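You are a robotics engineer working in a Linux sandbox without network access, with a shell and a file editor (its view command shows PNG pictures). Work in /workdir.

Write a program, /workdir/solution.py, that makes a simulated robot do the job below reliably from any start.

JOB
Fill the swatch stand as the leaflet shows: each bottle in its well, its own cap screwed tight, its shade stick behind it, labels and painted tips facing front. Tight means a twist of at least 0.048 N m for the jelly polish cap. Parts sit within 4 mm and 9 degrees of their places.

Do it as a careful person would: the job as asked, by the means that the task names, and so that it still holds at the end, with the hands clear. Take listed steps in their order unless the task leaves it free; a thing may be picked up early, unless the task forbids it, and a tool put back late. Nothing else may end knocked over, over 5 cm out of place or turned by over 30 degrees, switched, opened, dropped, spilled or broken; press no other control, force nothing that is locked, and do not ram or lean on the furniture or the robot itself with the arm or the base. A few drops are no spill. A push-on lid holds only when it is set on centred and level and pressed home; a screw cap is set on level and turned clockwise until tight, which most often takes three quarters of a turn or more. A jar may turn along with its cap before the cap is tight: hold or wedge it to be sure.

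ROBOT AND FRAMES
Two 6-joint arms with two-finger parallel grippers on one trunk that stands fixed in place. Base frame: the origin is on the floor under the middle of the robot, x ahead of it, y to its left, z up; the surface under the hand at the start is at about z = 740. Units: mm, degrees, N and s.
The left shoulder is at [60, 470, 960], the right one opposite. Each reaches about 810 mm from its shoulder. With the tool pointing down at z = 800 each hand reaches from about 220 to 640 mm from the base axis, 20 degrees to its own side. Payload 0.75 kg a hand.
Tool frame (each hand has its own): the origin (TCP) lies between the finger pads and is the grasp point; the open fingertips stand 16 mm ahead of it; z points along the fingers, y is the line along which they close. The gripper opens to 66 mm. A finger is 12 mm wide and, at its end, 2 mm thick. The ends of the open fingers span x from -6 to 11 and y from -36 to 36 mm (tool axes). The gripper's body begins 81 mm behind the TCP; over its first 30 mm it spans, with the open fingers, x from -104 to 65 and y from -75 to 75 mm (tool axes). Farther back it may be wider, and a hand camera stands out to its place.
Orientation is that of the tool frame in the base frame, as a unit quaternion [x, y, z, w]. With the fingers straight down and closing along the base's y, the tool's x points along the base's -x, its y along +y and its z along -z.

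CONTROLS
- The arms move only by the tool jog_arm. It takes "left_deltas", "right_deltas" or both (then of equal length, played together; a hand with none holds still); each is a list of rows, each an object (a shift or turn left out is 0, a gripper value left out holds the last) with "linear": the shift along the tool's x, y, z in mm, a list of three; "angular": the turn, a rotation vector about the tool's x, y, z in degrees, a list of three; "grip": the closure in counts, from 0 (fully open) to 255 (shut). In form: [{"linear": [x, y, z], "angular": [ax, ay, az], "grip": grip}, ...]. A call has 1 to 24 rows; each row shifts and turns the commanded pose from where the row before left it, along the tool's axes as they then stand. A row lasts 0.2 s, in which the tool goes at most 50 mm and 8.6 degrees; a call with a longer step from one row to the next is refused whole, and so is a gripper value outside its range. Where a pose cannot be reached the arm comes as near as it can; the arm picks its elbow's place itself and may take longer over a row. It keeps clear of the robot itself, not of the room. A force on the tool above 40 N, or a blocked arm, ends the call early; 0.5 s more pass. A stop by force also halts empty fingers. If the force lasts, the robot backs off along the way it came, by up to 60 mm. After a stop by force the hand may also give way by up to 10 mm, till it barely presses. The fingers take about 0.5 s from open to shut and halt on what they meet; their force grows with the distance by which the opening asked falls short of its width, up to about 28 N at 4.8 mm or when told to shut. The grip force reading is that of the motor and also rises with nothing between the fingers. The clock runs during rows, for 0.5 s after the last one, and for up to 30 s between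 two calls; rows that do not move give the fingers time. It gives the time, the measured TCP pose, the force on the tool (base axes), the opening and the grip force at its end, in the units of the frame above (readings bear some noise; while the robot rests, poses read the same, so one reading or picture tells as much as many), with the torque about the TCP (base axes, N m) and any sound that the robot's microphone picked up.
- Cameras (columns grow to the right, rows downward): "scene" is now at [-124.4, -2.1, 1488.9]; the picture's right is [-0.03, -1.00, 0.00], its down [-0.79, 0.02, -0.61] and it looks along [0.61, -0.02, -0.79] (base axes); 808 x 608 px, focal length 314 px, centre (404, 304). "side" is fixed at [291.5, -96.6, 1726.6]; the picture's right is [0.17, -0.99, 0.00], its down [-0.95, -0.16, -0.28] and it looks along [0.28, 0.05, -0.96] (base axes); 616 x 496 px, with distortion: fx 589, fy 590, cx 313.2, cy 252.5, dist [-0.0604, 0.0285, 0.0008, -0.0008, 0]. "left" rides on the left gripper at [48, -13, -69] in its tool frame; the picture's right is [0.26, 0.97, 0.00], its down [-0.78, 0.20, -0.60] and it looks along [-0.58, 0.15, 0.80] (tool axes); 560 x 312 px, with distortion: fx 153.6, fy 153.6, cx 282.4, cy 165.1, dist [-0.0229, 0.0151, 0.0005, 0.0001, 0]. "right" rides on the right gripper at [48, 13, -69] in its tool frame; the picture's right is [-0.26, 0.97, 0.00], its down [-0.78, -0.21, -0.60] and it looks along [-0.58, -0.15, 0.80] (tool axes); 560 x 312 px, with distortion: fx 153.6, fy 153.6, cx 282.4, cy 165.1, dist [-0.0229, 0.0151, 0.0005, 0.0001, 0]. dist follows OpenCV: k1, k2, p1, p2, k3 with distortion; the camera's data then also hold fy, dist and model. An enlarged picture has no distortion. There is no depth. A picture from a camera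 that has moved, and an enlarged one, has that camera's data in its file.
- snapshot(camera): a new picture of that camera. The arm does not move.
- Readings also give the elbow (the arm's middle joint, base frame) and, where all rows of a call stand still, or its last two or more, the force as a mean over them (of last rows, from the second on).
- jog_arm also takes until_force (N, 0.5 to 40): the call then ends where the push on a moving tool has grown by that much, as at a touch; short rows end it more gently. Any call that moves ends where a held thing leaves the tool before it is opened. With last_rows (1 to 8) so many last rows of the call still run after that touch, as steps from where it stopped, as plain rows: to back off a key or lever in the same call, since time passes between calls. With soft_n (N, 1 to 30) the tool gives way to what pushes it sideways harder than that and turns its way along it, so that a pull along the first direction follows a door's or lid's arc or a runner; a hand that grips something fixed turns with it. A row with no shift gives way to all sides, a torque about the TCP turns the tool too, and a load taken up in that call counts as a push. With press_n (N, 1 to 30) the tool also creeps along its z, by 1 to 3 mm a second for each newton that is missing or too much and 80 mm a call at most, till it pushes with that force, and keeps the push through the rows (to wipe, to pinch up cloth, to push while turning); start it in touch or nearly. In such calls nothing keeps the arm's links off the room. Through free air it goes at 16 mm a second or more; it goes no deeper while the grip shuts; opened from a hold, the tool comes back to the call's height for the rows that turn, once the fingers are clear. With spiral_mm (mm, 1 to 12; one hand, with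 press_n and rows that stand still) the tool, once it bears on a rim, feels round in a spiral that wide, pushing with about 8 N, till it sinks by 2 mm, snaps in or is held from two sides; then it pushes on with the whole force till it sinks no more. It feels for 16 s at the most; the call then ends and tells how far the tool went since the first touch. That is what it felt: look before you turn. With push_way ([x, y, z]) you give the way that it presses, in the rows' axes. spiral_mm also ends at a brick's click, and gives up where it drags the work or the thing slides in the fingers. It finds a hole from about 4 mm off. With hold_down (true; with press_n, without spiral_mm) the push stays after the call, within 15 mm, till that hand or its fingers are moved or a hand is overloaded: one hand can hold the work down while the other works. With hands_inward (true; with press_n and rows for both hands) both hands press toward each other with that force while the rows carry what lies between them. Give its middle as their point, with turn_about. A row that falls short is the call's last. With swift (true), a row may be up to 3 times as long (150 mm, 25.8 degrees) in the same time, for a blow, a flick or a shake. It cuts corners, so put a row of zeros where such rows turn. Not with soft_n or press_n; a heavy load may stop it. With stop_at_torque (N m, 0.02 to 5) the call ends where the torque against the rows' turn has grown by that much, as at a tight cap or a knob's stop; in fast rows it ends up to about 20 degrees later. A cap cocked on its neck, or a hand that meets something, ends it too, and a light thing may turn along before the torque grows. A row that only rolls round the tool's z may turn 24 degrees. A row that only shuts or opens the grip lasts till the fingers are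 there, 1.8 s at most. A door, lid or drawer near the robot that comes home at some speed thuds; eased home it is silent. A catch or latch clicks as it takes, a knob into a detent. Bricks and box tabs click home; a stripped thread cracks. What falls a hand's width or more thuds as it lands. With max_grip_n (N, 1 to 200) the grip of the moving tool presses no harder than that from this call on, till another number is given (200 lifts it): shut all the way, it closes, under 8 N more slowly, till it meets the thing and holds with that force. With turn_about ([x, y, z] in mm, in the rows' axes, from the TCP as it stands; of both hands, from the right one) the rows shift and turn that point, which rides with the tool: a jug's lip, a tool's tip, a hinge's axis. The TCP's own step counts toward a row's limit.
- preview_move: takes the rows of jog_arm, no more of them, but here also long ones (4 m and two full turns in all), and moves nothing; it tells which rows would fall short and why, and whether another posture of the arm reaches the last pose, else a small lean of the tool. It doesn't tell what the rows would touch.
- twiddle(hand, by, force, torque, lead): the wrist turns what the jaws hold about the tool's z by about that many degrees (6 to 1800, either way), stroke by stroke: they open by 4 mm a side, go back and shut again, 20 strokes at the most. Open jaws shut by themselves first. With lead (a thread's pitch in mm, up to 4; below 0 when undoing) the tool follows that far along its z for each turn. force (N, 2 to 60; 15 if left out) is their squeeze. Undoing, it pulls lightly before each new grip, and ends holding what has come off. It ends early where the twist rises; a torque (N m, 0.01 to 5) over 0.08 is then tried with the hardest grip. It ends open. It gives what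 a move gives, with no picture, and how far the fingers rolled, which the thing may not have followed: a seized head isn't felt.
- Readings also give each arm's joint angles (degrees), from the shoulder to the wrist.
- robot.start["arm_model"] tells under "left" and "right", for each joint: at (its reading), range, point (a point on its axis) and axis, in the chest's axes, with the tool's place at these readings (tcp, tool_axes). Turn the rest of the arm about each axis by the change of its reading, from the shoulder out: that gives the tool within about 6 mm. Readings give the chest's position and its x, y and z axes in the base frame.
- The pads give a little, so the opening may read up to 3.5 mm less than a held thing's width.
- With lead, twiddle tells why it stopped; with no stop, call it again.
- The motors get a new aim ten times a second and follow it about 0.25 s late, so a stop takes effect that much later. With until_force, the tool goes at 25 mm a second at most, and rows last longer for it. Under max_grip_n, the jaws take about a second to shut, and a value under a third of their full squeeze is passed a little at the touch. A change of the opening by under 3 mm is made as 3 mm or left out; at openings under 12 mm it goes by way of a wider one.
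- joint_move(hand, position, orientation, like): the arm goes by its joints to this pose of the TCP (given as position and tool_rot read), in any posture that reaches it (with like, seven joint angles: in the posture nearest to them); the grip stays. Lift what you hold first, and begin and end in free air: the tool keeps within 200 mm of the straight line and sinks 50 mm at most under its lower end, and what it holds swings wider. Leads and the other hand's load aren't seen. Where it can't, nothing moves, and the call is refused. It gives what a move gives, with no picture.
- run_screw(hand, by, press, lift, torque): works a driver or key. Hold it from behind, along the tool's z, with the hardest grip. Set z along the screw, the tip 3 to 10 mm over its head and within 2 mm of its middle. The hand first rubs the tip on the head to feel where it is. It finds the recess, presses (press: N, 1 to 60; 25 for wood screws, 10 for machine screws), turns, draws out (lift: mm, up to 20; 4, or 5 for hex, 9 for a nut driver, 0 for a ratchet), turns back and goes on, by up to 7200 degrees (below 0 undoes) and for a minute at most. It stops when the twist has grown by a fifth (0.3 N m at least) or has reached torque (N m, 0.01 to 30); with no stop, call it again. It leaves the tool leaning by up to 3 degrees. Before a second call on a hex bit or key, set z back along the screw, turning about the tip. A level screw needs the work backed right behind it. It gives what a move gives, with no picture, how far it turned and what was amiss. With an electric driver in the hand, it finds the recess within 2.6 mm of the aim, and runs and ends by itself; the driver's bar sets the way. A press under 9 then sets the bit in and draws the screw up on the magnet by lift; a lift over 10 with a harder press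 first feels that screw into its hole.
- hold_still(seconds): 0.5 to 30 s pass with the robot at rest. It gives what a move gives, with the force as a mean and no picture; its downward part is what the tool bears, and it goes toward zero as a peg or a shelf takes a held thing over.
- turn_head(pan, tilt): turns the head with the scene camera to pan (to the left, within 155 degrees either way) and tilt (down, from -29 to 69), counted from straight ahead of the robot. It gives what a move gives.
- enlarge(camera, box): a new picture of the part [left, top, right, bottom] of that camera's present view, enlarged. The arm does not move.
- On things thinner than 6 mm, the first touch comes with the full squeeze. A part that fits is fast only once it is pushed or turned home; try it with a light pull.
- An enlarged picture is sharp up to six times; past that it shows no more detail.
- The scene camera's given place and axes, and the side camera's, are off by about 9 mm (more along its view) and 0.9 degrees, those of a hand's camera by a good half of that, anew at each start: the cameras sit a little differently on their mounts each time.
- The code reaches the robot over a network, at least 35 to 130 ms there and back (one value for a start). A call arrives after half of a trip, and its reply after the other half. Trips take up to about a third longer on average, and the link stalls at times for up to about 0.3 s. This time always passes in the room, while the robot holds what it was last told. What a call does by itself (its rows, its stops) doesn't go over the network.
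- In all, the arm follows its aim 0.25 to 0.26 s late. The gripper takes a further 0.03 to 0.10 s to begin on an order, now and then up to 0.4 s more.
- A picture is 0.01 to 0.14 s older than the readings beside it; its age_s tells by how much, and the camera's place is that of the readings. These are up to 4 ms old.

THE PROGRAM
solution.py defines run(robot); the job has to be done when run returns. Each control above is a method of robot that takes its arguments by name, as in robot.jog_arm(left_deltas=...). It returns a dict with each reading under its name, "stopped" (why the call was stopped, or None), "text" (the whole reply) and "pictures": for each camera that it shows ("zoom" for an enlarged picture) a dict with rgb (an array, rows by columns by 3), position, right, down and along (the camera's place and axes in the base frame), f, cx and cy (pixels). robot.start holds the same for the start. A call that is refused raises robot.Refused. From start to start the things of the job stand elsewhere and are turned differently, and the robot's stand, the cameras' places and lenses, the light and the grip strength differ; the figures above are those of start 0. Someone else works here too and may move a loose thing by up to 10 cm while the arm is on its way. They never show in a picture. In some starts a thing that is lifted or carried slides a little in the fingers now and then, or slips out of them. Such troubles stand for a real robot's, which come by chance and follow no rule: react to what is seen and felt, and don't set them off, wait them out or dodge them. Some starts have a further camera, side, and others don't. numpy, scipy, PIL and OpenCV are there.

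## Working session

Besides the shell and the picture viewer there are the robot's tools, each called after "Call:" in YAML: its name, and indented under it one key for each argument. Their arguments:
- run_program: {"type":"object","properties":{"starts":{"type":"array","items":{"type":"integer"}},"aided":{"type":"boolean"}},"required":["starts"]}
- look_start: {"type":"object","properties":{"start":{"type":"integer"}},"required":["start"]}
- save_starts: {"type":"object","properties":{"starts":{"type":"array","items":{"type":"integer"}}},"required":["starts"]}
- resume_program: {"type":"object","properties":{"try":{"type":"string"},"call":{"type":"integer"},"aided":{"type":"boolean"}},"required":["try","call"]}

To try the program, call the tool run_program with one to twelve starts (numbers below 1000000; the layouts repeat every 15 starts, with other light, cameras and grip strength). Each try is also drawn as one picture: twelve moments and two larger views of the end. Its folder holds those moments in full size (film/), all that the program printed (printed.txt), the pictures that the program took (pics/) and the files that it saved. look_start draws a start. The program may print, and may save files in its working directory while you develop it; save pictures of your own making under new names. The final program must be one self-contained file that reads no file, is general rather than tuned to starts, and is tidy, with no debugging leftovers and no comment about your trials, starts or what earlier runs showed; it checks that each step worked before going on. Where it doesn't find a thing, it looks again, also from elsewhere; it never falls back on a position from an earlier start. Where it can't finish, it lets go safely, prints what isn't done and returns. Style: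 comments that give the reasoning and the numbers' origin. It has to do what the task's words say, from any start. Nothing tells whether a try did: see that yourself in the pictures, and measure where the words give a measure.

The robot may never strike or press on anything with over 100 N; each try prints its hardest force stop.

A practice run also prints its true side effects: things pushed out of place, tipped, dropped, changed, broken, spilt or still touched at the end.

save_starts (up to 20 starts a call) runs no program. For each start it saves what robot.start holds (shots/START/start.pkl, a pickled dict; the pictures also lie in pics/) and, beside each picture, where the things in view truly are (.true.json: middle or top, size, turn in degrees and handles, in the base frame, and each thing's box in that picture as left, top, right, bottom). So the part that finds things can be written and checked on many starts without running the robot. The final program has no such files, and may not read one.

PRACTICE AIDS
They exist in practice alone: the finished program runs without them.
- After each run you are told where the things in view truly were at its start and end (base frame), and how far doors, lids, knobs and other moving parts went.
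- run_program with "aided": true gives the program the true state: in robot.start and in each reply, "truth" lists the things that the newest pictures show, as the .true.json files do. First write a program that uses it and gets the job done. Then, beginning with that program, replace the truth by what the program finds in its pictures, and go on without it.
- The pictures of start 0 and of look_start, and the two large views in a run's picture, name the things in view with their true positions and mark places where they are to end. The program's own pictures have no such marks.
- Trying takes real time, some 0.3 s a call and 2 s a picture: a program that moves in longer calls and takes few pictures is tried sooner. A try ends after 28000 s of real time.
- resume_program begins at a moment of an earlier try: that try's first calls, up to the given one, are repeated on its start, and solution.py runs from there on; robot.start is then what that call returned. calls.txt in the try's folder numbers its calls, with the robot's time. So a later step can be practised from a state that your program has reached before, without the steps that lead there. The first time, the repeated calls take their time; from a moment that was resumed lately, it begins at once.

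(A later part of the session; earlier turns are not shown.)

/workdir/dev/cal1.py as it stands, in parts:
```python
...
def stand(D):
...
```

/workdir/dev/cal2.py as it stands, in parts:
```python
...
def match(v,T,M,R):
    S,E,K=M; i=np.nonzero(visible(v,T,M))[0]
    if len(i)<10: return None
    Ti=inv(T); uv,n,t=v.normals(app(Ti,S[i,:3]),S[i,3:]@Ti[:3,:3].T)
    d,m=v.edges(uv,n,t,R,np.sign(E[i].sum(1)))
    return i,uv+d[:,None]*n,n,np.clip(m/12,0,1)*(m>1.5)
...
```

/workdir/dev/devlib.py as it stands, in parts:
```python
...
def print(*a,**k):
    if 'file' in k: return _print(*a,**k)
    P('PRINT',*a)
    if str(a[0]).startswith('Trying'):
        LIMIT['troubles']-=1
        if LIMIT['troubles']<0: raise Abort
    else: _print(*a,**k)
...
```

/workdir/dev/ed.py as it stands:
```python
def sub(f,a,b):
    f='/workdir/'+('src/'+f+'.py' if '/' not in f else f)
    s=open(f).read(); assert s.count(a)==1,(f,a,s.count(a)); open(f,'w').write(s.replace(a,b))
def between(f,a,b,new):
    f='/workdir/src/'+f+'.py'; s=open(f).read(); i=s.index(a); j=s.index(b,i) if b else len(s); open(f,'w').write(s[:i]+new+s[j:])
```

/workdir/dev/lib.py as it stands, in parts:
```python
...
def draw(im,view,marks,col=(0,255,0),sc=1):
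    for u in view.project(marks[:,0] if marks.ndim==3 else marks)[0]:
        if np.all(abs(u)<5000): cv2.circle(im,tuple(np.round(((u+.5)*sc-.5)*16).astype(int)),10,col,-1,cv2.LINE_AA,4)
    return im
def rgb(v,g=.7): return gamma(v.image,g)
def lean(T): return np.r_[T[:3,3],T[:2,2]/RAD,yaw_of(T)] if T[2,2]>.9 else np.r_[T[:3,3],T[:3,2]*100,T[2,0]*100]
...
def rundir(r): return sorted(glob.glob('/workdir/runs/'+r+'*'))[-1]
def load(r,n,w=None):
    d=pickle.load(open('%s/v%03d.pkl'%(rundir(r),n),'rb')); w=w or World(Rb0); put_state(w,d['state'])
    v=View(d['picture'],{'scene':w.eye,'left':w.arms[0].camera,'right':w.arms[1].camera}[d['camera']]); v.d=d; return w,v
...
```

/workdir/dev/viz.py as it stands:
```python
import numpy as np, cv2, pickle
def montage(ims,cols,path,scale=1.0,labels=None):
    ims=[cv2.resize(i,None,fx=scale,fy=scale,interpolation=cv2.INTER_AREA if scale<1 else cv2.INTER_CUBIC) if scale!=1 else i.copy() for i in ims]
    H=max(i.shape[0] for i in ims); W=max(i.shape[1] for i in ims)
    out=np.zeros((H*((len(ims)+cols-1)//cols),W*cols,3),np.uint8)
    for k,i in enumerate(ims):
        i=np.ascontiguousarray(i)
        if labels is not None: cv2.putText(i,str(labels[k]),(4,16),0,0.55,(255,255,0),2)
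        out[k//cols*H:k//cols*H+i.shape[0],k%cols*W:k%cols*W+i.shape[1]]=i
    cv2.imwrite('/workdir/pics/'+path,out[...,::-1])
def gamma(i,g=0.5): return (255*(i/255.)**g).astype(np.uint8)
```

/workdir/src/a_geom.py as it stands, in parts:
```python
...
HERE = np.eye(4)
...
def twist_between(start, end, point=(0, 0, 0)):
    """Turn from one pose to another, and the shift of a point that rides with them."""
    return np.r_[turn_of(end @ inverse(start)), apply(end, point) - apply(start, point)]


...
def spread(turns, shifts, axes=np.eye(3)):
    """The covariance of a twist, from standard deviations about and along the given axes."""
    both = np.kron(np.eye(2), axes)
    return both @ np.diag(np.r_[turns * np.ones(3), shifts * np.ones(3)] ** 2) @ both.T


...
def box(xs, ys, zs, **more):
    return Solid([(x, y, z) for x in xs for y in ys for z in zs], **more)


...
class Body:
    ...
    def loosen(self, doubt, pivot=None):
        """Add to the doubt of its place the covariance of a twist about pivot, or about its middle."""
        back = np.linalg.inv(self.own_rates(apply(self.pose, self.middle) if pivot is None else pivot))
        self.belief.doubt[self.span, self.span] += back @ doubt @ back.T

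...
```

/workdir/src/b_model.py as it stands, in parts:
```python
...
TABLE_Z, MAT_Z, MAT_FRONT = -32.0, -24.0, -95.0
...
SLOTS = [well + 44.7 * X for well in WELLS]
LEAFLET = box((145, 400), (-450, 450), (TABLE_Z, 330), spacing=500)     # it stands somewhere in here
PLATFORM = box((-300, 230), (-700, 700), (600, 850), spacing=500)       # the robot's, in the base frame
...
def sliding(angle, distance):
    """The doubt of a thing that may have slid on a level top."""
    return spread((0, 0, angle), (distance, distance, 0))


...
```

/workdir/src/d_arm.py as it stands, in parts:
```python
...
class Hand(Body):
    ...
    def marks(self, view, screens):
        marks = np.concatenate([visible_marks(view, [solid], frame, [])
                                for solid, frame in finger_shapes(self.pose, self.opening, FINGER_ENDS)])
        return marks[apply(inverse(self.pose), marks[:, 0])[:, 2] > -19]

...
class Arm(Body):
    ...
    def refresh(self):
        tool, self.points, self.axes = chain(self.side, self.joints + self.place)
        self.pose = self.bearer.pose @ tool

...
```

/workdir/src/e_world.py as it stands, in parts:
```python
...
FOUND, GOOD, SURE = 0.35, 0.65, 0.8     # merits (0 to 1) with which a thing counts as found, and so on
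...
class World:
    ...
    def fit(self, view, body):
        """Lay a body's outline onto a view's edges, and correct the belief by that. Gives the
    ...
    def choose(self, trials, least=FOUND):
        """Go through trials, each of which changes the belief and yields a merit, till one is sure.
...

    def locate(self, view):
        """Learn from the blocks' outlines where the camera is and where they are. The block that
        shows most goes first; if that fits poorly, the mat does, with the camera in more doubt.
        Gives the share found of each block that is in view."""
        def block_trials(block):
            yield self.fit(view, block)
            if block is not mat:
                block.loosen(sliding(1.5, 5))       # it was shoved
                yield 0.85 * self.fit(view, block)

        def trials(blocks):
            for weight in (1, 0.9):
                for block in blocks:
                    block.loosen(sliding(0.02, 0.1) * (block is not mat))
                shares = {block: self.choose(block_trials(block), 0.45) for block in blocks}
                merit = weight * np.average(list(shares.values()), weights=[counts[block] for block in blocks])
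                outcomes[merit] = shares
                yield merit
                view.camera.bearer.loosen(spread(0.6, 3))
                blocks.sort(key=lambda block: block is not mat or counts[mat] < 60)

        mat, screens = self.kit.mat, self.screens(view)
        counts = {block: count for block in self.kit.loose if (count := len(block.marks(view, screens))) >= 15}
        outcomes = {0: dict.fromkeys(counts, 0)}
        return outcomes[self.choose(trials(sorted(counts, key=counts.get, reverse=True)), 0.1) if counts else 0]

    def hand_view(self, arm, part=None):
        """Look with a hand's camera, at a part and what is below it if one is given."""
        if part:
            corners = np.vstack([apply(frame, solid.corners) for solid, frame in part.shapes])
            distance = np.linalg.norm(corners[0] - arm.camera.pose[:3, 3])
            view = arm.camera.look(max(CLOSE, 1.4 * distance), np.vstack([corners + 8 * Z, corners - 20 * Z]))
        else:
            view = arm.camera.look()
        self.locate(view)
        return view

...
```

```bash
cd /workdir/runs && grep -n -B8 -A3 -E "held thing left|thud" */out.txt | cut -c1-230 | head -110
```

```text
016_start120/out.txt-710- plan right tilt 42 res 23 [-38.  -5. -20. -90.  43.  -3.]  cpu 0.0
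016_start120/out.txt-711-  see 550 #2096 kit 0.79 2.6 0.99 d [ 1.2  2.5  0.4  0.4  0.5 -3.3] at [-38.1  -4.9 -23.5 -90.8  41.9   1.9] TRUE-est [-8.  -6.  -0.4] y66.0 t90
016_start120/out.txt-712-  see 551 #2102 kit 0.83 2.4 0.99 d [-0.  -1.1 -0.1 -0.4 -0.3  2. ] at [-38.5  -5.2 -21.6 -90.7  42.1   0.1] TRUE-est [-7.6 -5.8 -1.5] y66.0 t90
016_start120/out.txt-713-  see 552 #2106 kit 0.78 2.5 0.96 d [ 0.2  0.1  0.  -0.5 -0.3 -0.4] at [-39.   -5.5 -22.  -90.7  42.    0.5] TRUE-est [-7.1 -5.5 -1.3] y66.0 t90
016_start120/out.txt-714-  shut 10.20 22.20
016_start120/out.txt-715-  held 553 #2115 kit 0.69 1.9 0.92 d [ 0.   0.9  3.2  1.5  2.5 -0.9] at [-38.7  -2.8   8.  -93.   36.6   2.3] TRUE-est [-7.3 -6.5 -0.2] y70.0 t90
016_start120/out.txt-716-PUT stick 03 Ice {'regrip': True} #2115 clock 2871 real 3612 cpu 438
016_start120/out.txt-717- plan right tilt 41 res 19 [-39.  -5. -23. -91.  42.   0.]  cpu 0.3
016_start120/out.txt:718:   !! 2116 jog_arm stopped in row 5 (right hand): the held thing left the tool; the commanded pose is now the measured one ['heard: thud']
016_start120/out.txt:719:PRINT Trying again, since the right arm was stopped: stopped in row 5 (right hand): the held thing left the tool; the commanded pose is now the measured one.
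016_start120/out.txt-720-RECOVER  #2116 clock 2873 real 3616 cpu 438
016_start120/out.txt-721-LOOK_ROUND  #2120 clock 2879 real 3620 cpu 438
016_start120/out.txt-722-FIND #2126 [554, 555, 556] b1:9[ 30 116  11 -99 -13   2] b2:5[-19  65   9 100   2  -5] b3:6[  36   17   11 -100    5    2] b4:10[ -3 -27 -13  -3   0   3] b5:10[ -3 -73 -14  -2   0   0] b6:10[  -2 -119  -13
--
016_start120/out.txt-743- plan left tilt 58 res 17 [ 83. 280. -22.  -3.   1.   3.]  cpu 0.4
016_start120/out.txt-744-  see 598 #2181 kit 0.00 1.6 0.92 d [ 0.4  0.7  0.3  1.9 -3.8  0.6] at [ 84.7 276.3 -21.8  -1.8   0.5   3. ] TRUE-est [-1.6  3.3 -0.1] y-90.0 t4
016_start120/out.txt-745-  see 599 #2188 kit 1.00 5.5 0.88 d [-0.1 -0.   1.4 -2.4  4.3 -0. ] at [ 82.3 280.6 -21.8  -1.9   0.5   4.4] TRUE-est [ 0.8 -1.1 -0.1] y-90.0 t4
016_start120/out.txt-746-  see 600 #2191 kit 1.00 1.3 0.79 d [-0.1  0.2 -0.1  0.  -0.   0.1] at [ 82.4 280.6 -21.8  -1.7   0.6   4.3] TRUE-est [ 0.6 -1.1 -0.2] y-90.0 t4
016_start120/out.txt-747-  shut 9.60 23.90
016_start120/out.txt-748-  held 601 #2195 kit 0.00 1.4 0.77 d [ 0.2 -2.3 -0.1  5.3  0.6 -0.3] at [ 87.8 281.2   9.7  -4.1   0.3   4.3] TRUE-est [-1.7 -1.5  0.4] y-90.0 t3
016_start120/out.txt-749-PUT stick 04 Blush {'regrip': False} #2195 clock 3017 real 3838 cpu 538
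016_start120/out.txt-750- plan left tilt 36 res 17 [-39. -21. -23. -91.  42.   0.]  cpu 0.4
016_start120/out.txt:751:   !! 2197 jog_arm stopped in row 16 (left hand): the held thing left the tool; the commanded pose is now the measured one ['heard: thud, thud']
016_start120/out.txt:752:PRINT Trying again, since the left arm was stopped: stopped in row 16 (left hand): the held thing left the tool; the commanded pose is now the measured one.
016_start120/out.txt-753-RECOVER  #2197 clock 3028 real 3851 cpu 539
016_start120/out.txt-754-LOOK_ROUND  #2201 clock 3034 real 3855 cpu 539
016_start120/out.txt-755-FIND #2207 [602, 603, 604] b1:8[ 31 116  11 -99 -13   2] b2:5[-19  65   9 100   2  -6] b3:6[15 18  0  0  0 86] b4:10[ -3 -27 -13  -2   1   3] b5:10[ -3 -73 -14  -2   0   1] b6:10[  -2 -119  -13   -1    0  
--
016_start123/out.txt-259-FIND #762 [146, 147, 148] b1:10 b2:10 b3:10 b4:10 b5:10 b6:10 c1:8 c3:9 c4:9 c5:8 c6:9 s1:9 s2:9 s3:8 s4:9 s5:8 s6:8
016_start123/out.txt-260-PUT cap 02 Coral {'regrip': False} #762 clock 1172 real 1420 cpu 97
016_start123/out.txt-261-PRINT Trying again, since there is no way to bring cap 02 Coral to its place.
016_start123/out.txt-262-RECOVER  #762 clock 1172 real 1420 cpu 97
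016_start123/out.txt-263-LOOK_ROUND  #764 clock 1186 real 1423 cpu 97
016_start123/out.txt-264-FIND #768 [149, 150, 151] b1:10 b2:10 b3:10 b4:10 b5:10 b6:10 c1:8 c3:9 c4:9 c5:8 c6:9 s1:9 s2:9 s3:8 s4:9 s5:8 s6:8
016_start123/out.txt-265-TAKE cap 03 Ice  #768 clock 1186 real 1445 cpu 108
016_start123/out.txt-266- plan right tilt 36 res 21 [ -60. -191.    6.   -2.    1.   77.]  cpu 0.0
016_start123/out.txt:267:   !! 769 jog_arm None ['heard: thud']
016_start123/out.txt-268-  see 152 #772 kit 0.73 1.9 1.00 d [ 0.3  1.6 -1.2 -0.9  0.3 -0.3] at [ -60.8 -190.3    5.4   -0.8    0.7    0.8] TRUE-est [0.3 0.2 0.3] y-90.0 t0
016_start123/out.txt-269-  see 153 #783 kit 0.40 1.1 0.06 d [0. 0. 0. 0. 0. 0.] at [ -60.8 -190.3    5.4   -0.8    0.7    0.8] TRUE-est [-12.7   0.2   0.3] y-109.0 t0
016_start123/out.txt-270-PRINT Trying again, since cap 03 Ice is not where it was thought to be.
--
016_start123/out.txt-805-  press [ 0.4 -0.9 -0.2  4.1  1.4  6.8] z 0.8
016_start123/out.txt-806-  held 499 #2381 kit 0.88 0.4 0.83 d [ 0.   0.3 -0.  -0.9  0.3  0.2] at [  47.8 -113.2    1.    -0.6   -0.4   -0.2] TRUE-est [-16.8   0.6  -1. ] y-105.0 t2
016_start123/out.txt-807-  held 500 #2389 kit 0.87 0.4 0.84 d [ 0.1  0.  -0.2 -0.5  0.2  0.1] at [  44.4 -115.     3.5   -0.7   -0.1    0.1] TRUE-est [-16.3   0.2  -1.5] y-105.0 t2
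016_start123/out.txt-808-  press [ 0.1 -0.4 -0.2  1.4  0.5  6.3] z 0.3
016_start123/out.txt-809-  held 501 #2391 kit 0.88 0.5 0.81 d [-0.1  0.3 -0.  -1.2 -0.3  0.5] at [  44.9 -114.7    0.8   -0.1   -0.    -0.2] TRUE-est [-17.3   0.8  -0.8] y-106.0 t3
016_start123/out.txt-810-  held 502 #2399 kit 0.89 0.5 0.83 d [ 0.1 -0.1 -0.3 -0.3  0.4 -0.1] at [  43.5 -115.     5.1   -0.    -0.6   -0.6] TRUE-est [-16.    0.5  -1.1] y-107.0 t3
016_start123/out.txt-811-  press [ 0.  -0.6 -0.1  1.8  0.7  6.6] z 0.6
016_start123/out.txt-812-  held 503 #2401 kit 0.85 0.2 0.83 d [ 0.   0.3 -0.  -0.8  0.2  0.2] at [  44.7 -114.1    0.8   -0.3   -0.    -0.1] TRUE-est [-16.9   0.2  -0.8] y-108.0 t3
016_start123/out.txt:813:   !! 2404 jog_arm stopped in row 3 (right hand): the held thing left the tool; the commanded pose is now the measured one []
016_start123/out.txt:814:PRINT Trying again, since the right arm was stopped: stopped in row 3 (right hand): the held thing left the tool; the commanded pose is now the measured one.
016_start123/out.txt-815-RECOVER  #2404 clock 3708 real 4541 cpu 561
016_start123/out.txt-816-LOOK_ROUND  #2408 clock 3714 real 4548 cpu 561
016_start123/out.txt-817-FIND #2413 [504, 505, 506] b1:6 b2:8 b3:5 b4:6[-11 -23   9 100  -7  -3] b5:5[-10 -67   8  99 -12  -1] b6:5[ -10 -112    8   98  -21    0] c1:5[  19  117   34    0   -3 -100] c3:6[ 12  23   8 100  -2   7] c
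--
016_start123/out.txt-1027-FIND #2691 [631, 632, 633] b1:6[-19 113  11  98   9 -18] b2:8 b3:5 b4:7[-12 -22  11  98  -7 -19] b5:6[-11 -67   9  99 -13  -4] b6:6[ -11 -112   10   98  -19   -9] c1:5[ 12 115  10  99  15  -3] c3:6[ 11  2
016_start123/out.txt-1028-TAKE cap 03 Ice  #2691 clock 4842 real 6779 cpu 1545
016_start123/out.txt-1029-PRINT Trying again, since there is no way to bring cap 03 Ice to its place.
016_start123/out.txt-1030-RECOVER  #2691 clock 4842 real 6779 cpu 1545
016_start123/out.txt-1031-LOOK_ROUND  #2693 clock 4863 real 6788 cpu 1545
016_start123/out.txt-1032-FIND #2697 [634, 635, 636] b1:6[-19 113  12  98   7 -18] b2:8 b3:4 b4:7[-12 -22  11  98  -8 -19] b5:6[-10 -67   9  99 -13  -4] b6:6[ -11 -112   10   98  -19  -10] c1:5[ 12 115  10  99  15  -3] c3:6[ 11  2
016_start123/out.txt-1033-TAKE stick 01 Snow  #2697 clock 4863 real 6817 cpu 1563
016_start123/out.txt-1034- plan left tilt 45 res 19 [ 41. 114. -17.   5.   0.   1.]  cpu 0.0
016_start123/out.txt:1035:   !! 2698 jog_arm None ['heard: thud']
016_start123/out.txt-1036-  see 637 #2701 kit 0.76 5.2 0.98 d [-0.1  0.4  2.   0.8 -1.4 -0.1] at [ 41.8 112.8 -17.    5.1   0.3   2.7] TRUE-est [-11.8   1.9  -0.8] y-91.0 t3
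016_start123/out.txt-1037-  see 638 #2706 kit 0.82 1.9 0.98 d [ 0.1 -0.8  0.7  0.2  0.8 -0. ] at [ 42.  113.7 -17.1   4.3   0.3   3.4] TRUE-est [-11.3   1.1  -0.8] y-91.0 t3
016_start123/out.txt-1038-  see 639 #2715 kit 0.81 1.7 0.94 d [-0.   0.1  0.2  0.1  0.2 -0.1] at [ 42.2 113.9 -17.1   4.4   0.4   3.6] TRUE-est [-11.5   0.8  -0.7] y-91.0 t3
--
016_start123/out.txt-1259-  held 783 #3345 kit 0.81 2.3 0.90 d [-0.3 -0.9  0.6  0.8  1.4  0.5] at [-39.2 -41.2   7.8 -91.9  39.3   0.8] TRUE-est [-15.3   3.5  -0.2] y65.0 t90
016_start123/out.txt-1260-PUT stick 04 Blush {'regrip': False} #3345 clock 5681 real 7751 cpu 1632
016_start123/out.txt-1261- plan right tilt 57 res 26 [ 45. -23. -18.   0.   0.   0.] final cpu 0.0
016_start123/out.txt-1262-  held 784 #3349 kit 0.79 1.4 0.85 d [-0.2 -1.   0.3  1.6  0.6  1.4] at [ 48.7 -23.5  21.5  -1.9   0.3  -0. ] TRUE-est [-11.6  -0.8  -1.5] y-87.0 t1
016_start123/out.txt-1263-  held 785 #3356 kit 0.81 1.8 0.82 d [-0.1 -0.9  0.1 -0.7  0.3  0.4] at [ 42.6 -25.5   1.8   0.2   0.7   0.1] TRUE-est [-11.2  -1.1  -1.7] y-87.0 t3
016_start123/out.txt-1264-  held 786 #3363 kit 0.83 1.4 0.80 d [ 0.  -0.4  0.  -0.8 -0.1  0.4] at [ 44.2 -22.5   2.5  -0.8  -0.4   0.1] TRUE-est [-11.1  -1.1  -2.5] y-87.0 t3
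016_start123/out.txt-1265-  held 787 #3370 kit 0.85 1.1 0.76 d [ 0.  -0.4  0.1 -0.3  0.2  0.9] at [ 43.5 -23.5   3.1  -0.5   0.1  -0.2] TRUE-est [-10.6  -0.5  -2.1] y-87.0 t3
016_start123/out.txt-1266-  held 788 #3377 kit 0.83 1.0 0.79 d [-0.  -0.2  0.1 -0.7  0.   0.4] at [ 43.4 -23.5   3.2  -0.4   0.3  -0.1] TRUE-est [-10.6  -0.8  -3.2] y-87.0 t3
016_start123/out.txt:1267:   !! 3378 jog_arm stopped in row 5 (right hand): the held thing left the tool; the commanded pose is now the measured one []
016_start123/out.txt:1268:PRINT Trying again, since the right arm was stopped: stopped in row 5 (right hand): the held thing left the tool; the commanded pose is now the measured one.
016_start123/out.txt-1269-RECOVER  #3378 clock 5725 real 7802 cpu 1633
016_start123/out.txt-1270-LOOK_ROUND  #3382 clock 5731 real 7809 cpu 1633
016_start123/out.txt-1271-FIND #3388 [789, 790, 791] b1:6 b2:8 b3:5 b4:7[-12 -22  12  97  -8 -21] b5:6[-10 -67   9  99 -12  -5] b6:6[ -11 -112   10   98  -19  -11] c1:4[ -67 -314  -24   98  -19   -1] c3:6[10 23  8 99 -2 10] c4:8[ 
--
016_start128/out.txt-1129-  press [ 0.2 -0.7  0.1  1.9  0.5  5.5] z -0.5
016_start128/out.txt-1130-  held 911 #3248 kit 0.48 1.4 0.81 d [ 0.4  0.3 -0.  -1.5  1.   0.7] at [47.1 70.5  0.3 -0.4 -0.6  0.1] TRUE-est [-2.2 -1.  -0.3] y-99.0 t3
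016_start128/out.txt-1131-PRINT Trying again, since stick 02 Coral does not go in.
016_start128/out.txt-1132-RECOVER  #3249 clock 5852 real 7246 cpu 1588
016_start128/out.txt-1133-LOOK_ROUND  #3252 clock 5857 real 7251 cpu 1588
016_start128/out.txt-1134-FIND #3258 [912, 913, 914] b1:5[ -72 -288  -24    0    0  179] b2:7[-18  68  12  98   2 -20] b3:4 b4:5[-14 -26   8 100   0  -1] b5:4 b6:4 c1:8[  3 113   8  99  10   4] c2:9[  4  68   8 100   2   4] c3:7[ 
016_start128/out.txt-1135-PUT stick 02 Coral {'regrip': False} #3258 clock 5864 real 7297 cpu 1617
016_start128/out.txt-1136- plan left tilt 66 res 24 [ 45.  69. -18.   0.   0.   0.] final cpu 0.0
016_start128/out.txt:1137:   !! 3259 jog_arm stopped in row 1 (left hand): the held thing left the tool; the commanded pose is now the measured one []
016_start128/out.txt:1138:PRINT Trying again, since the left arm was stopped: stopped in row 1 (left hand): the held thing left the tool; the commanded pose is now the measured one.
016_start128/out.txt-1139-RECOVER  #3259 clock 5894 real 7308 cpu 1617
016_start128/out.txt-1140-LOOK_ROUND  #3262 clock 5897 real 7309 cpu 1617
016_start128/out.txt-1141-FIND #3266 [915, 916, 917] b1:6[ -72 -288  -24    0    0  179] b2:6[-18  67  12  98   2 -21] b3:4 b4:5[-14 -26   8 100  -1  -1] b5:4 b6:4 c1:9[  3 113   8  99  10   4] c2:9[  4  67   8 100   3   4] c3:7[ 
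```

```bash
cd /workdir && cp -r src src_old035 && cd dev && cat > /tmp/e.py <<'E'
from ed import *
between('e_world','    def locate(self, view):','    def hand_view','''    def locate(self, view):
        """Learn from the blocks' outlines where the camera is and where they are. The block that
        shows most goes first. If that fits poorly, the mat does, with the camera in more doubt,
        and a block that then fits far better elsewhere has been shoved. Gives the share found of
        each block that is in view."""
        def block_trials(block, doubtful):
            yield self.fit(view, block)
            if doubtful and block is not mat and counts[block] >= 60:
                block.loosen(sliding(1.5, 5))
                share = self.fit(view, block)
                yield 0.7 * share * (share > SURE)

        def trials(blocks):
            for doubtful, weight in ((False, 1), (True, 0.9)):
                for block in blocks:
                    block.loosen(sliding(0.02, 0.1) * (block is not mat))
                shares = {block: self.choose(block_trials(block, doubtful), 0.45) for block in blocks}
                merit = weight * np.average(list(shares.values()), weights=[counts[block] for block in blocks])
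                outcomes[merit] = shares
                yield merit
                view.camera.bearer.loosen(spread(0.8, 5))
                blocks.sort(key=lambda block: block is not mat or counts[mat] < 60)

        mat, screens = self.kit.mat, self.screens(view)
        counts = {block: count for block in self.kit.loose if (count := len(block.marks(view, screens))) >= 15}
        outcomes = {0: dict.fromkeys(counts, 0)}
        return outcomes[self.choose(trials(sorted(counts, key=counts.get, reverse=True)), 0.1) if counts else 0]

''')
sub('b_model',"LEAFLET = box((145, 400), (-450, 450), (TABLE_Z, 330), spacing=500)     # it stands somewhere in here","LEAFLET = box((145, 3000), (-2000, 2000), (TABLE_Z, 330), spacing=2000)     # it stands somewhere in here")
E
python /tmp/e.py; cat l3.py; grep -h -E "^  (held|see)" ../runs/035*/out.txt ../runs/032*/out.txt | grep -oE " [0-9.]{5} [0-9]+\.[0-9] " | cut -c3 | sort | uniq -c
```

```text
from lib import *
import re
# replay own-camera looks at held parts from their saved prior state; compare with the truth
def things(t):
    if isinstance(t,dict): t=t.get('things',None) or [x for v in t.values() if isinstance(v,(list,dict)) for x in things(v)]
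    return t or []
for k in (143,145,147):
  r='034_start%d'%k; out=[]
  for l in open(rundir(r)+'/out.txt'):
    m=re.match(r'  held (\d+) (\d+) ',l)
    if m and len(out)<22:
        w,v=load(r,int(m.group(1))); arm=next(a for a in w.arms if a.load); p=arm.load; t0=time.time(); s=w.locate(v); t0=time.time()-t0
        c=apply(p.pose,{'b':20,'c':4.3,'s':50}[p.name[0]]*Z)+origin(k)
        e=min((np.array(t['centre'])-c for t in things(v.d['truth']) if p.name.split()[0] in t['name']),key=np.linalg.norm)
        old=np.array([float(x) for x in re.search(r'TRUE-est \[(.*?)\]',l).group(1).split()])
        out.append((np.linalg.norm(old),np.linalg.norm(e),t0))
  out=np.array(out); print(k,out[:,0].round(1),'\n   ',out[:,1].round(1),out.mean(0))
    147 .
      6 5
     67 6
    364 7
    463 8
    220 9Traceback (most recent call last):
  File "/tmp/e.py", line 1, in <module>
    from ed import *
ModuleNotFoundError: No module named 'ed'
```

```bash
cd /workdir/dev && PYTHONPATH=. python /tmp/e.py; cat > l4.py <<'E'
from lib import *
# replay locate on all hand views, with the side blocks at their first places
for k in map(int,sys.argv[2:]):
  r='%s_start%d'%(sys.argv[1],k); w=World(Rb0); out=[]; t0=time.time()
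  for f in sorted(glob.glob(rundir(r)+'/v*.pkl')):
    n=int(f[-7:-4]); w,v=load(r,n,w)
    if v.camera is w.eye: continue
    for b in w.kit.loose[2:]: b.place=HERE
    w.belief.refresh()
    old=np.array([lean(b.place)[[0,1]] for b in w.kit.loose[1:]]); T=v.pose
    s=w.locate(v); d=np.linalg.norm(np.array([lean(b.place)[[0,1]] for b in w.kit.loose[1:]])-old,axis=1)
    st=s.get(w.kit.stand,1); out.append(st)
    if d.max()>1.5 or st<.6: print(k,n,v.d['tag'],v.d['camera'],d,''.join('%d'%min(9,s[b]*10) if b in s else '.' for b in w.kit.loose),old[0],lean(w.kit.stand.place)[:2],np.linalg.norm((v.pose-T)[:3,3]).round(1))
  print(k,np.mean(out),(time.time()-t0)/len(out))
E
(python l4.py 035 143 147 > /tmp/a.txt &  python l4.py 035 148 149 > /tmp/b.txt; wait); cat /tmp/a.txt /tmp/b.txt
```

```text
143 15 held bottle 01 Snow left [0.32 0.   2.46 0.01] 98.5. [ 0.36 -0.1 ] [ 0.05 -0.03] 0.6
143 38 held cap 01 Snow right [0.17 0.   1.51 0.04] 97.6. [-0.12  1.01] [-0.25  0.9 ] 0.2
143 49 held stick 01 Snow left [0. 0. 0. 0.] 90... [5.44 8.16] [5.44 8.16] 0.2
143 51 held stick 01 Snow left [10.29  0.01  0.19  0.03] 87... [ 2.38 12.12] [-0.49  2.24] 0.8
143 69 held bottle 03 Ice left [0.03 0.   4.41 0.  ] 99.5. [-0.67  0.11] [-0.68  0.09] 0.6
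143 71 held bottle 03 Ice right [0.06 0.   1.74 0.  ] 97.7. [-0.62  0.04] [-0.56  0.05] 1.4
143 82 held bottle 03 Ice left [0.01 0.01 0.01 0.01] 700.0 [-0.39  0.06] [-0.39  0.08] 1.4
143 84 held bottle 03 Ice left [0.03 0.04 7.46 0.02] 80040 [-0.22  0.15] [-0.22  0.18] 7.8
143 86 held bottle 03 Ice left [0.02 0.93 2.41 0.26] 90566 [ 0.14 -0.16] [ 0.12 -0.17] 12.5
143 0.8069077876909925 0.37674332516533987
147 26 held cap 01 Snow right [0.15 0.49 0.47 4.08] 98998 [-1.38 -0.54] [-1.26 -0.44] 0.5
147 47 held stick 01 Snow left [2.93 0.   0.23 0.04] 78... [0.62 5.22] [-0.91  2.71] 2.5
147 67 held bottle 03 Ice left [0.02 0.   1.88 0.  ] 97.5. [-0.76 -0.15] [-0.78 -0.13] 3.6
147 84 held bottle 03 Ice left [0.37 0.   0.03 0.13] 75.05 [1.51 5.62] [1.17 5.74] 1.2
147 86 held bottle 03 Ice left [1.24 0.   2.6  0.03] 47.46 [0.51 2.93] [-0.71  3.11] 0.4
147 88 see cap 03 Ice right [1.9  0.29 0.18 0.58] 989.8 [0.27 2.72] [0.18 0.82] 1.8
147 93 held cap 03 Ice left [0.04 3.59 0.02 0.14] 986.7 [-0.4   0.85] [-0.44  0.85] 3.4
147 0.8621746245613443 0.2647511132301823
148 4 cal left [0.05 0.01 1.76 0.05] 99.66 [-0.4   0.03] [-0.36  0.06] 1.8
148 17 held bottle 05 Dusk left [1.78 0.01 0.05 0.  ] 987.. [-1.16 -1.88] [-1.03 -0.11] 0.4
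148 29 held bottle 05 Dusk right [0.11 0.08 0.   6.69] 986.5 [-0.47  0.63] [-0.52  0.73] 0.8
148 30 held bottle 05 Dusk left [0.13 1.52 0.05 0.54] 989.5 [-0.46  0.6 ] [-0.57  0.66] 1.1
148 36 see cap 05 Dusk right [0.06 0.05 0.34 0.63] 95996 [-0.34  0.09] [-0.32  0.03] 0.7
148 72 held stick 05 Dusk left [0.03 0.71 0.02 0.  ] 805.0 [-0.78 -0.6 ] [-0.78 -0.64] 17.5
148 94 held cap 01 Snow right [0.1  0.41 0.04 1.91] 97996 [-2.09  0.61] [-2.02  0.53] 0.8
148 107 see cap 01 Snow right [0.09 0.   1.65 0.01] 97.6. [-1.29  0.35] [-1.37  0.33] 0.7
148 112 held stick 01 Snow right [0.48 0.   0.25 0.02] 94... [-1.38  0.33] [-1.52  0.79] 3.7
148 113 held stick 01 Snow left [1.67 0.   0.05 0.  ] 98... [-0.6  4.4] [-0.99  2.78] 4.2
148 0.8733566299050504 0.2647785608433495
149 45 held stick 01 Snow left [1.86 0.   0.01 0.01] 98... [0.53 5.87] [0.26 4.02] 4.7
149 51 see stick 01 Snow left [1.79 0.   0.09 0.01] 98... [0.06 2.9 ] [-0.24  1.14] 3.4
149 0.8659976562499775 0.2737002791585149
```

```bash
cd /workdir/dev && cat > l5.py <<'E'
from lib import *
ims=[]
for r,n in (('035_start143',82),('035_start143',84),('035_start147',84),('035_start148',72),('035_start143',48),('035_start148',112)):
    w,v=load(r,n)
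    for b in w.kit.loose[2:]: b.place=HERE
    w.belief.refresh(); im=rgb(v).copy(); sc=1.5; im=cv2.resize(im,None,fx=sc,fy=sc,interpolation=cv2.INTER_CUBIC)
    arm=next(a for a in w.arms if a.camera is v.camera)
    for b in w.kit.loose: draw(im,v,b.marks(v,w.screens(v)),(255,0,0),sc)
    print(n,[len(b.marks(v,w.screens(v))) for b in w.kit.loose],arm.place,twist_between(HERE,arm.hand.place),np.sqrt(np.diag(w.belief.doubt)[arm.hand.span]),v.focal)
    s=w.locate(v)
    for b in w.kit.loose: draw(im,v,b.marks(v,w.screens(v)),(0,255,0),sc)
    ims.append(im[::-1,::-1])
montage(ims,2,'a.png',1)
E
python l5.py; grep -E "held (81|83|85) " ../runs/035_start143/out.txt | cut -c1-200
```

```text
82 [102, 385, 19, 10, 98] [-0.05  0.51 -1.02 -0.69 -1.27  1.42] [-0.01 -0.02  0.    0.    0.01 -0.02] [0.25 0.25 0.25 0.9  0.9  0.9 ] 797.7
84 [107, 384, 26, 16, 98] [-0.05  0.64 -0.86 -0.54 -1.27  1.43] [ 0.08 -0.73 -0.37 -0.4  -0.62 -0.22] [0.16 0.15 0.17 0.84 0.85 0.87] 800.7
84 [101, 357, 0, 17, 97] [ 0.2   0.67 -0.78 -5.02 -2.25 -2.1 ] [  0.42  -0.65  -0.51 -12.28  -3.1   -3.14] [0.24 0.19 0.21 1.36 1.62 1.67] 798.3
72 [104, 288, 110, 0, 88] [ 0.05  0.56 -1.09  0.02  0.54 -1.82] [ 0.03 -0.05  0.01 -0.19 -0.    0.08] [0.25 0.25 0.25 0.9  0.9  0.9 ] 914.7
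48 [34, 80, 0, 0, 0] [ 0.02 -0.28 -0.99 -0.58 -1.35  3.81] [ 0.    0.01 -0.   -0.02 -0.02  0.03] [0.25 0.25 0.25 0.9  0.9  0.9 ] 227.6
112 [36, 94, 0, 0, 0] [-0.13  0.11 -0.94  1.09 -0.4   4.56] [ 0.   -0.   -0.01 -0.01 -0.    0.01] [0.25 0.25 0.25 0.9  0.9  0.9 ] 227.7
  held 81 82 #224 .7..8 0.7 805.4 0.6 0.08/0.52/0.24/0.38/0.88/0.10 d [  6.4  -4.    2.4  11.6   1.8 -15.6] at [ 9.5 23.4  2.7 -3.  -6.3  2.3] TRUE-est [-9.   1.8 15.5] y-92.0 t4
  held 83 84 #227 87..6 1.1 806.5 3.3 0.50/0.10/0.89/0.24/0.90/0.23 d [-2.3  0.   0.1 -1.9 -0.2  7.8] at [-1.  25.6 13.9  0.2  1.7  0.2] TRUE-est [-6.6  2.7  9.1] y-94.0 t8
  held 85 86 #232 .6..7 1.1 907.6 1.2 0.88/0.22/0.88/0.24/0.90/0.41 d [ 0.1 -0.4  0.9  0.5  0.2 -1.1] at [-0.  22.  -4.6 -0.3  0.6  0.6] TRUE-est [-7.4  2.8  9.6] y-95.0 t7
```

View /workdir/pics/a.png

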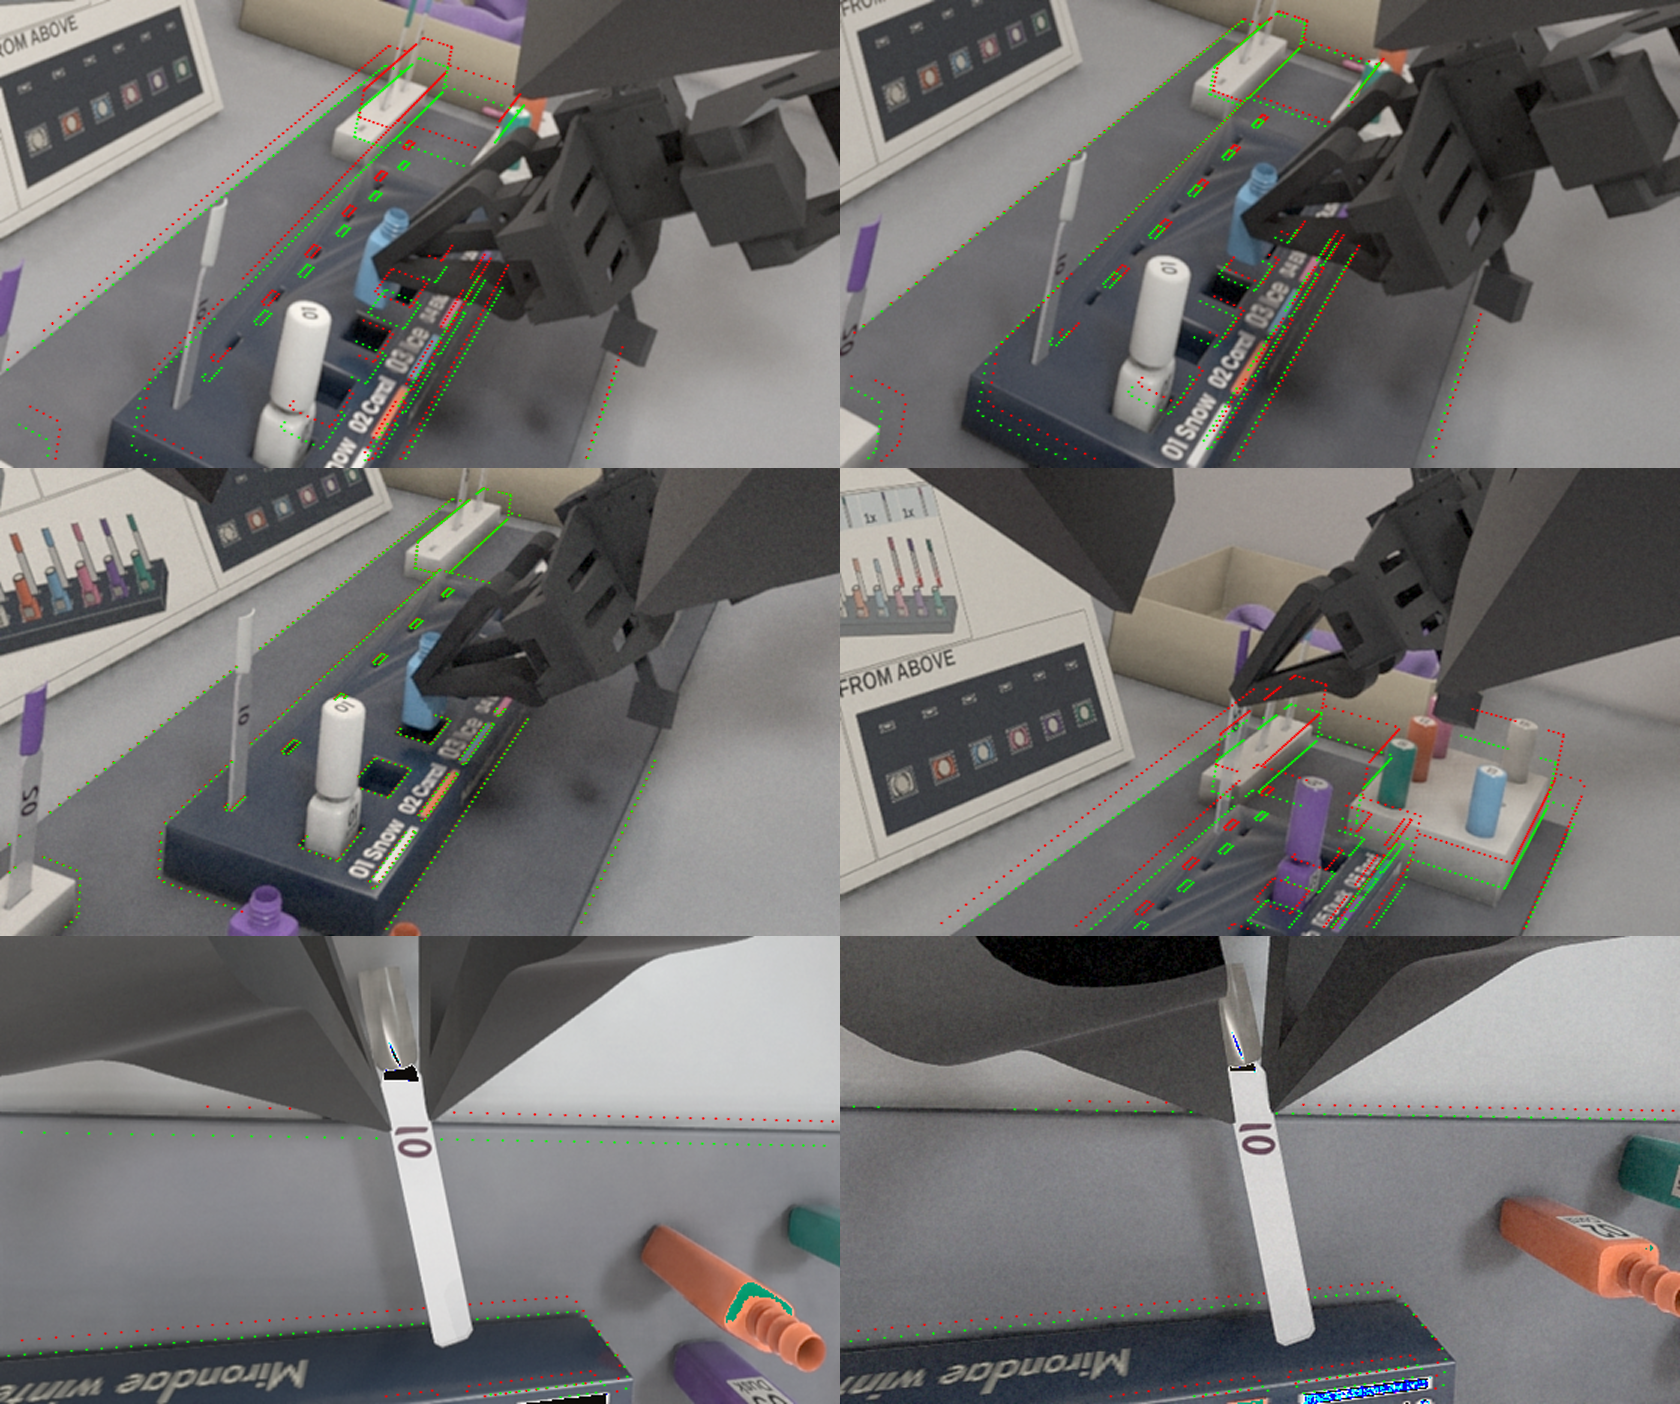

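```bash
cd /workdir/dev && cat > l6.py <<'E'
from lib import *
import re
# first side views after a parking, with a wider prior
w=World(Rb0); ang,mm=float(sys.argv[1]),float(sys.argv[2])
for r in sorted(glob.glob('/workdir/runs/035*')):
  r=r.split('/')[-1]; out=[]
  for l in open(rundir(r)+'/out.txt'):
    m=re.match(r'  held (\d+) (\d+) ',l)
    if m:
        w,v=load(r,int(m.group(2)),w); arm=next(a for a in w.arms if a.camera is v.camera)
        if np.sqrt(np.diag(w.belief.doubt)[arm.hand.span])[0]<.245: continue
        for b in w.kit.loose[2:]: b.place=HERE
        w.belief.refresh(); arm.hand.loosen(spread(ang,mm)); T=arm.tool; s=w.locate(v); tw=twist_between(T,arm.tool)
        out.append('%s%d:%.2f(%.1f %.0f)'%(arm.name[0],int(m.group(2)),s.get(w.kit.stand,-1),np.linalg.norm(tw[:3]),np.linalg.norm(tw[3:])))
  print(r,*out)
E
(python l6.py 1.2 4 > /tmp/a.txt &  python l6.py 2 6 > /tmp/b.txt; wait); cat /tmp/a.txt /tmp/b.txt
```

```text
035_start143 r16:0.82(1.9 6) r18:0.76(0.1 1) r20:0.76(0.2 1) l27:0.79(3.1 8) l29:0.78(1.2 8) l31:0.82(0.2 2) l33:0.76(0.2 1) l35:0.76(0.3 2) l37:0.76(0.2 1) l39:0.76(0.2 1) l41:0.77(0.1 1) l49:0.80(0.2 2) l51:0.80(0.1 6) l53:0.82(0.6 4) r60:0.87(1.7 7) l82:0.00(1.3 8) l86:0.75(0.9 5) l93:0.76(0.8 5)
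035_start147 r16:0.89(2.0 7) r18:0.86(0.2 2) r20:0.85(0.2 2) l28:0.87(2.4 6) l30:0.90(0.1 2) l32:0.87(0.2 3) l38:0.86(0.2 2) l40:0.80(0.1 1) l47:0.86(0.6 8) l49:0.90(0.2 2) r58:0.94(1.3 9) l82:0.78(1.9 8)
035_start148 r16:0.90(2.0 5) r18:0.94(0.8 6) r20:0.96(0.7 6) l28:0.88(1.9 7) r61:0.88(1.5 6) l72:0.00(2.1 3) r83:0.87(1.1 5) l96:0.87(1.7 4) r124:0.90(1.1 6)
035_start149 r17:0.84(2.1 6) r19:0.76(0.1 1) r21:0.74(0.2 1) l28:0.85(2.8 5) l30:0.84(0.6 10) l32:0.85(0.3 1) l34:0.80(0.2 1) l36:0.80(0.3 1) l38:0.76(0.2 1) l45:0.85(0.2 4) l47:0.89(0.1 1) l49:0.89(0.2 2) r56:0.82(1.9 4)
035_start143 r16:0.82(1.9 6) r18:0.76(0.1 1) r20:0.76(0.2 1) l27:0.79(3.1 8) l29:0.79(1.3 8) l31:0.81(0.2 2) l33:0.76(0.3 2) l35:0.77(0.3 2) l37:0.76(0.2 2) l39:0.76(0.2 1) l41:0.77(0.1 1) l49:0.79(0.6 8) l51:0.80(0.2 7) l53:0.81(0.7 5) r60:0.87(1.7 7) l82:0.76(2.2 6) l86:0.75(0.9 5) l93:0.76(0.8 5)
035_start147 r16:0.89(2.0 7) r18:0.86(0.2 2) r20:0.85(0.2 2) l28:0.87(2.3 7) l30:0.89(0.2 2) l32:0.87(0.2 3) l38:0.87(0.2 3) l40:0.79(0.1 1) l47:0.85(0.7 9) l49:0.90(0.1 2) r58:0.94(1.3 9) l82:0.77(1.9 7)
035_start148 r16:0.92(2.1 6) r18:0.97(1.0 8) r20:0.97(0.9 7) l28:0.88(1.8 7) r61:0.89(1.6 7) l72:0.84(1.7 8) r83:0.86(1.1 6) l96:0.87(1.7 5) r124:0.90(1.1 6)
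035_start149 r17:0.85(2.1 6) r19:0.77(0.1 1) r21:0.74(0.2 1) l28:0.85(2.8 6) l30:0.84(0.7 11) l32:0.85(0.3 1) l34:0.80(0.2 1) l36:0.80(0.3 1) l38:0.77(0.1 0) l45:0.86(0.2 5) l47:0.89(0.2 2) l49:0.89(0.2 2) r56:0.82(1.9 4)
```

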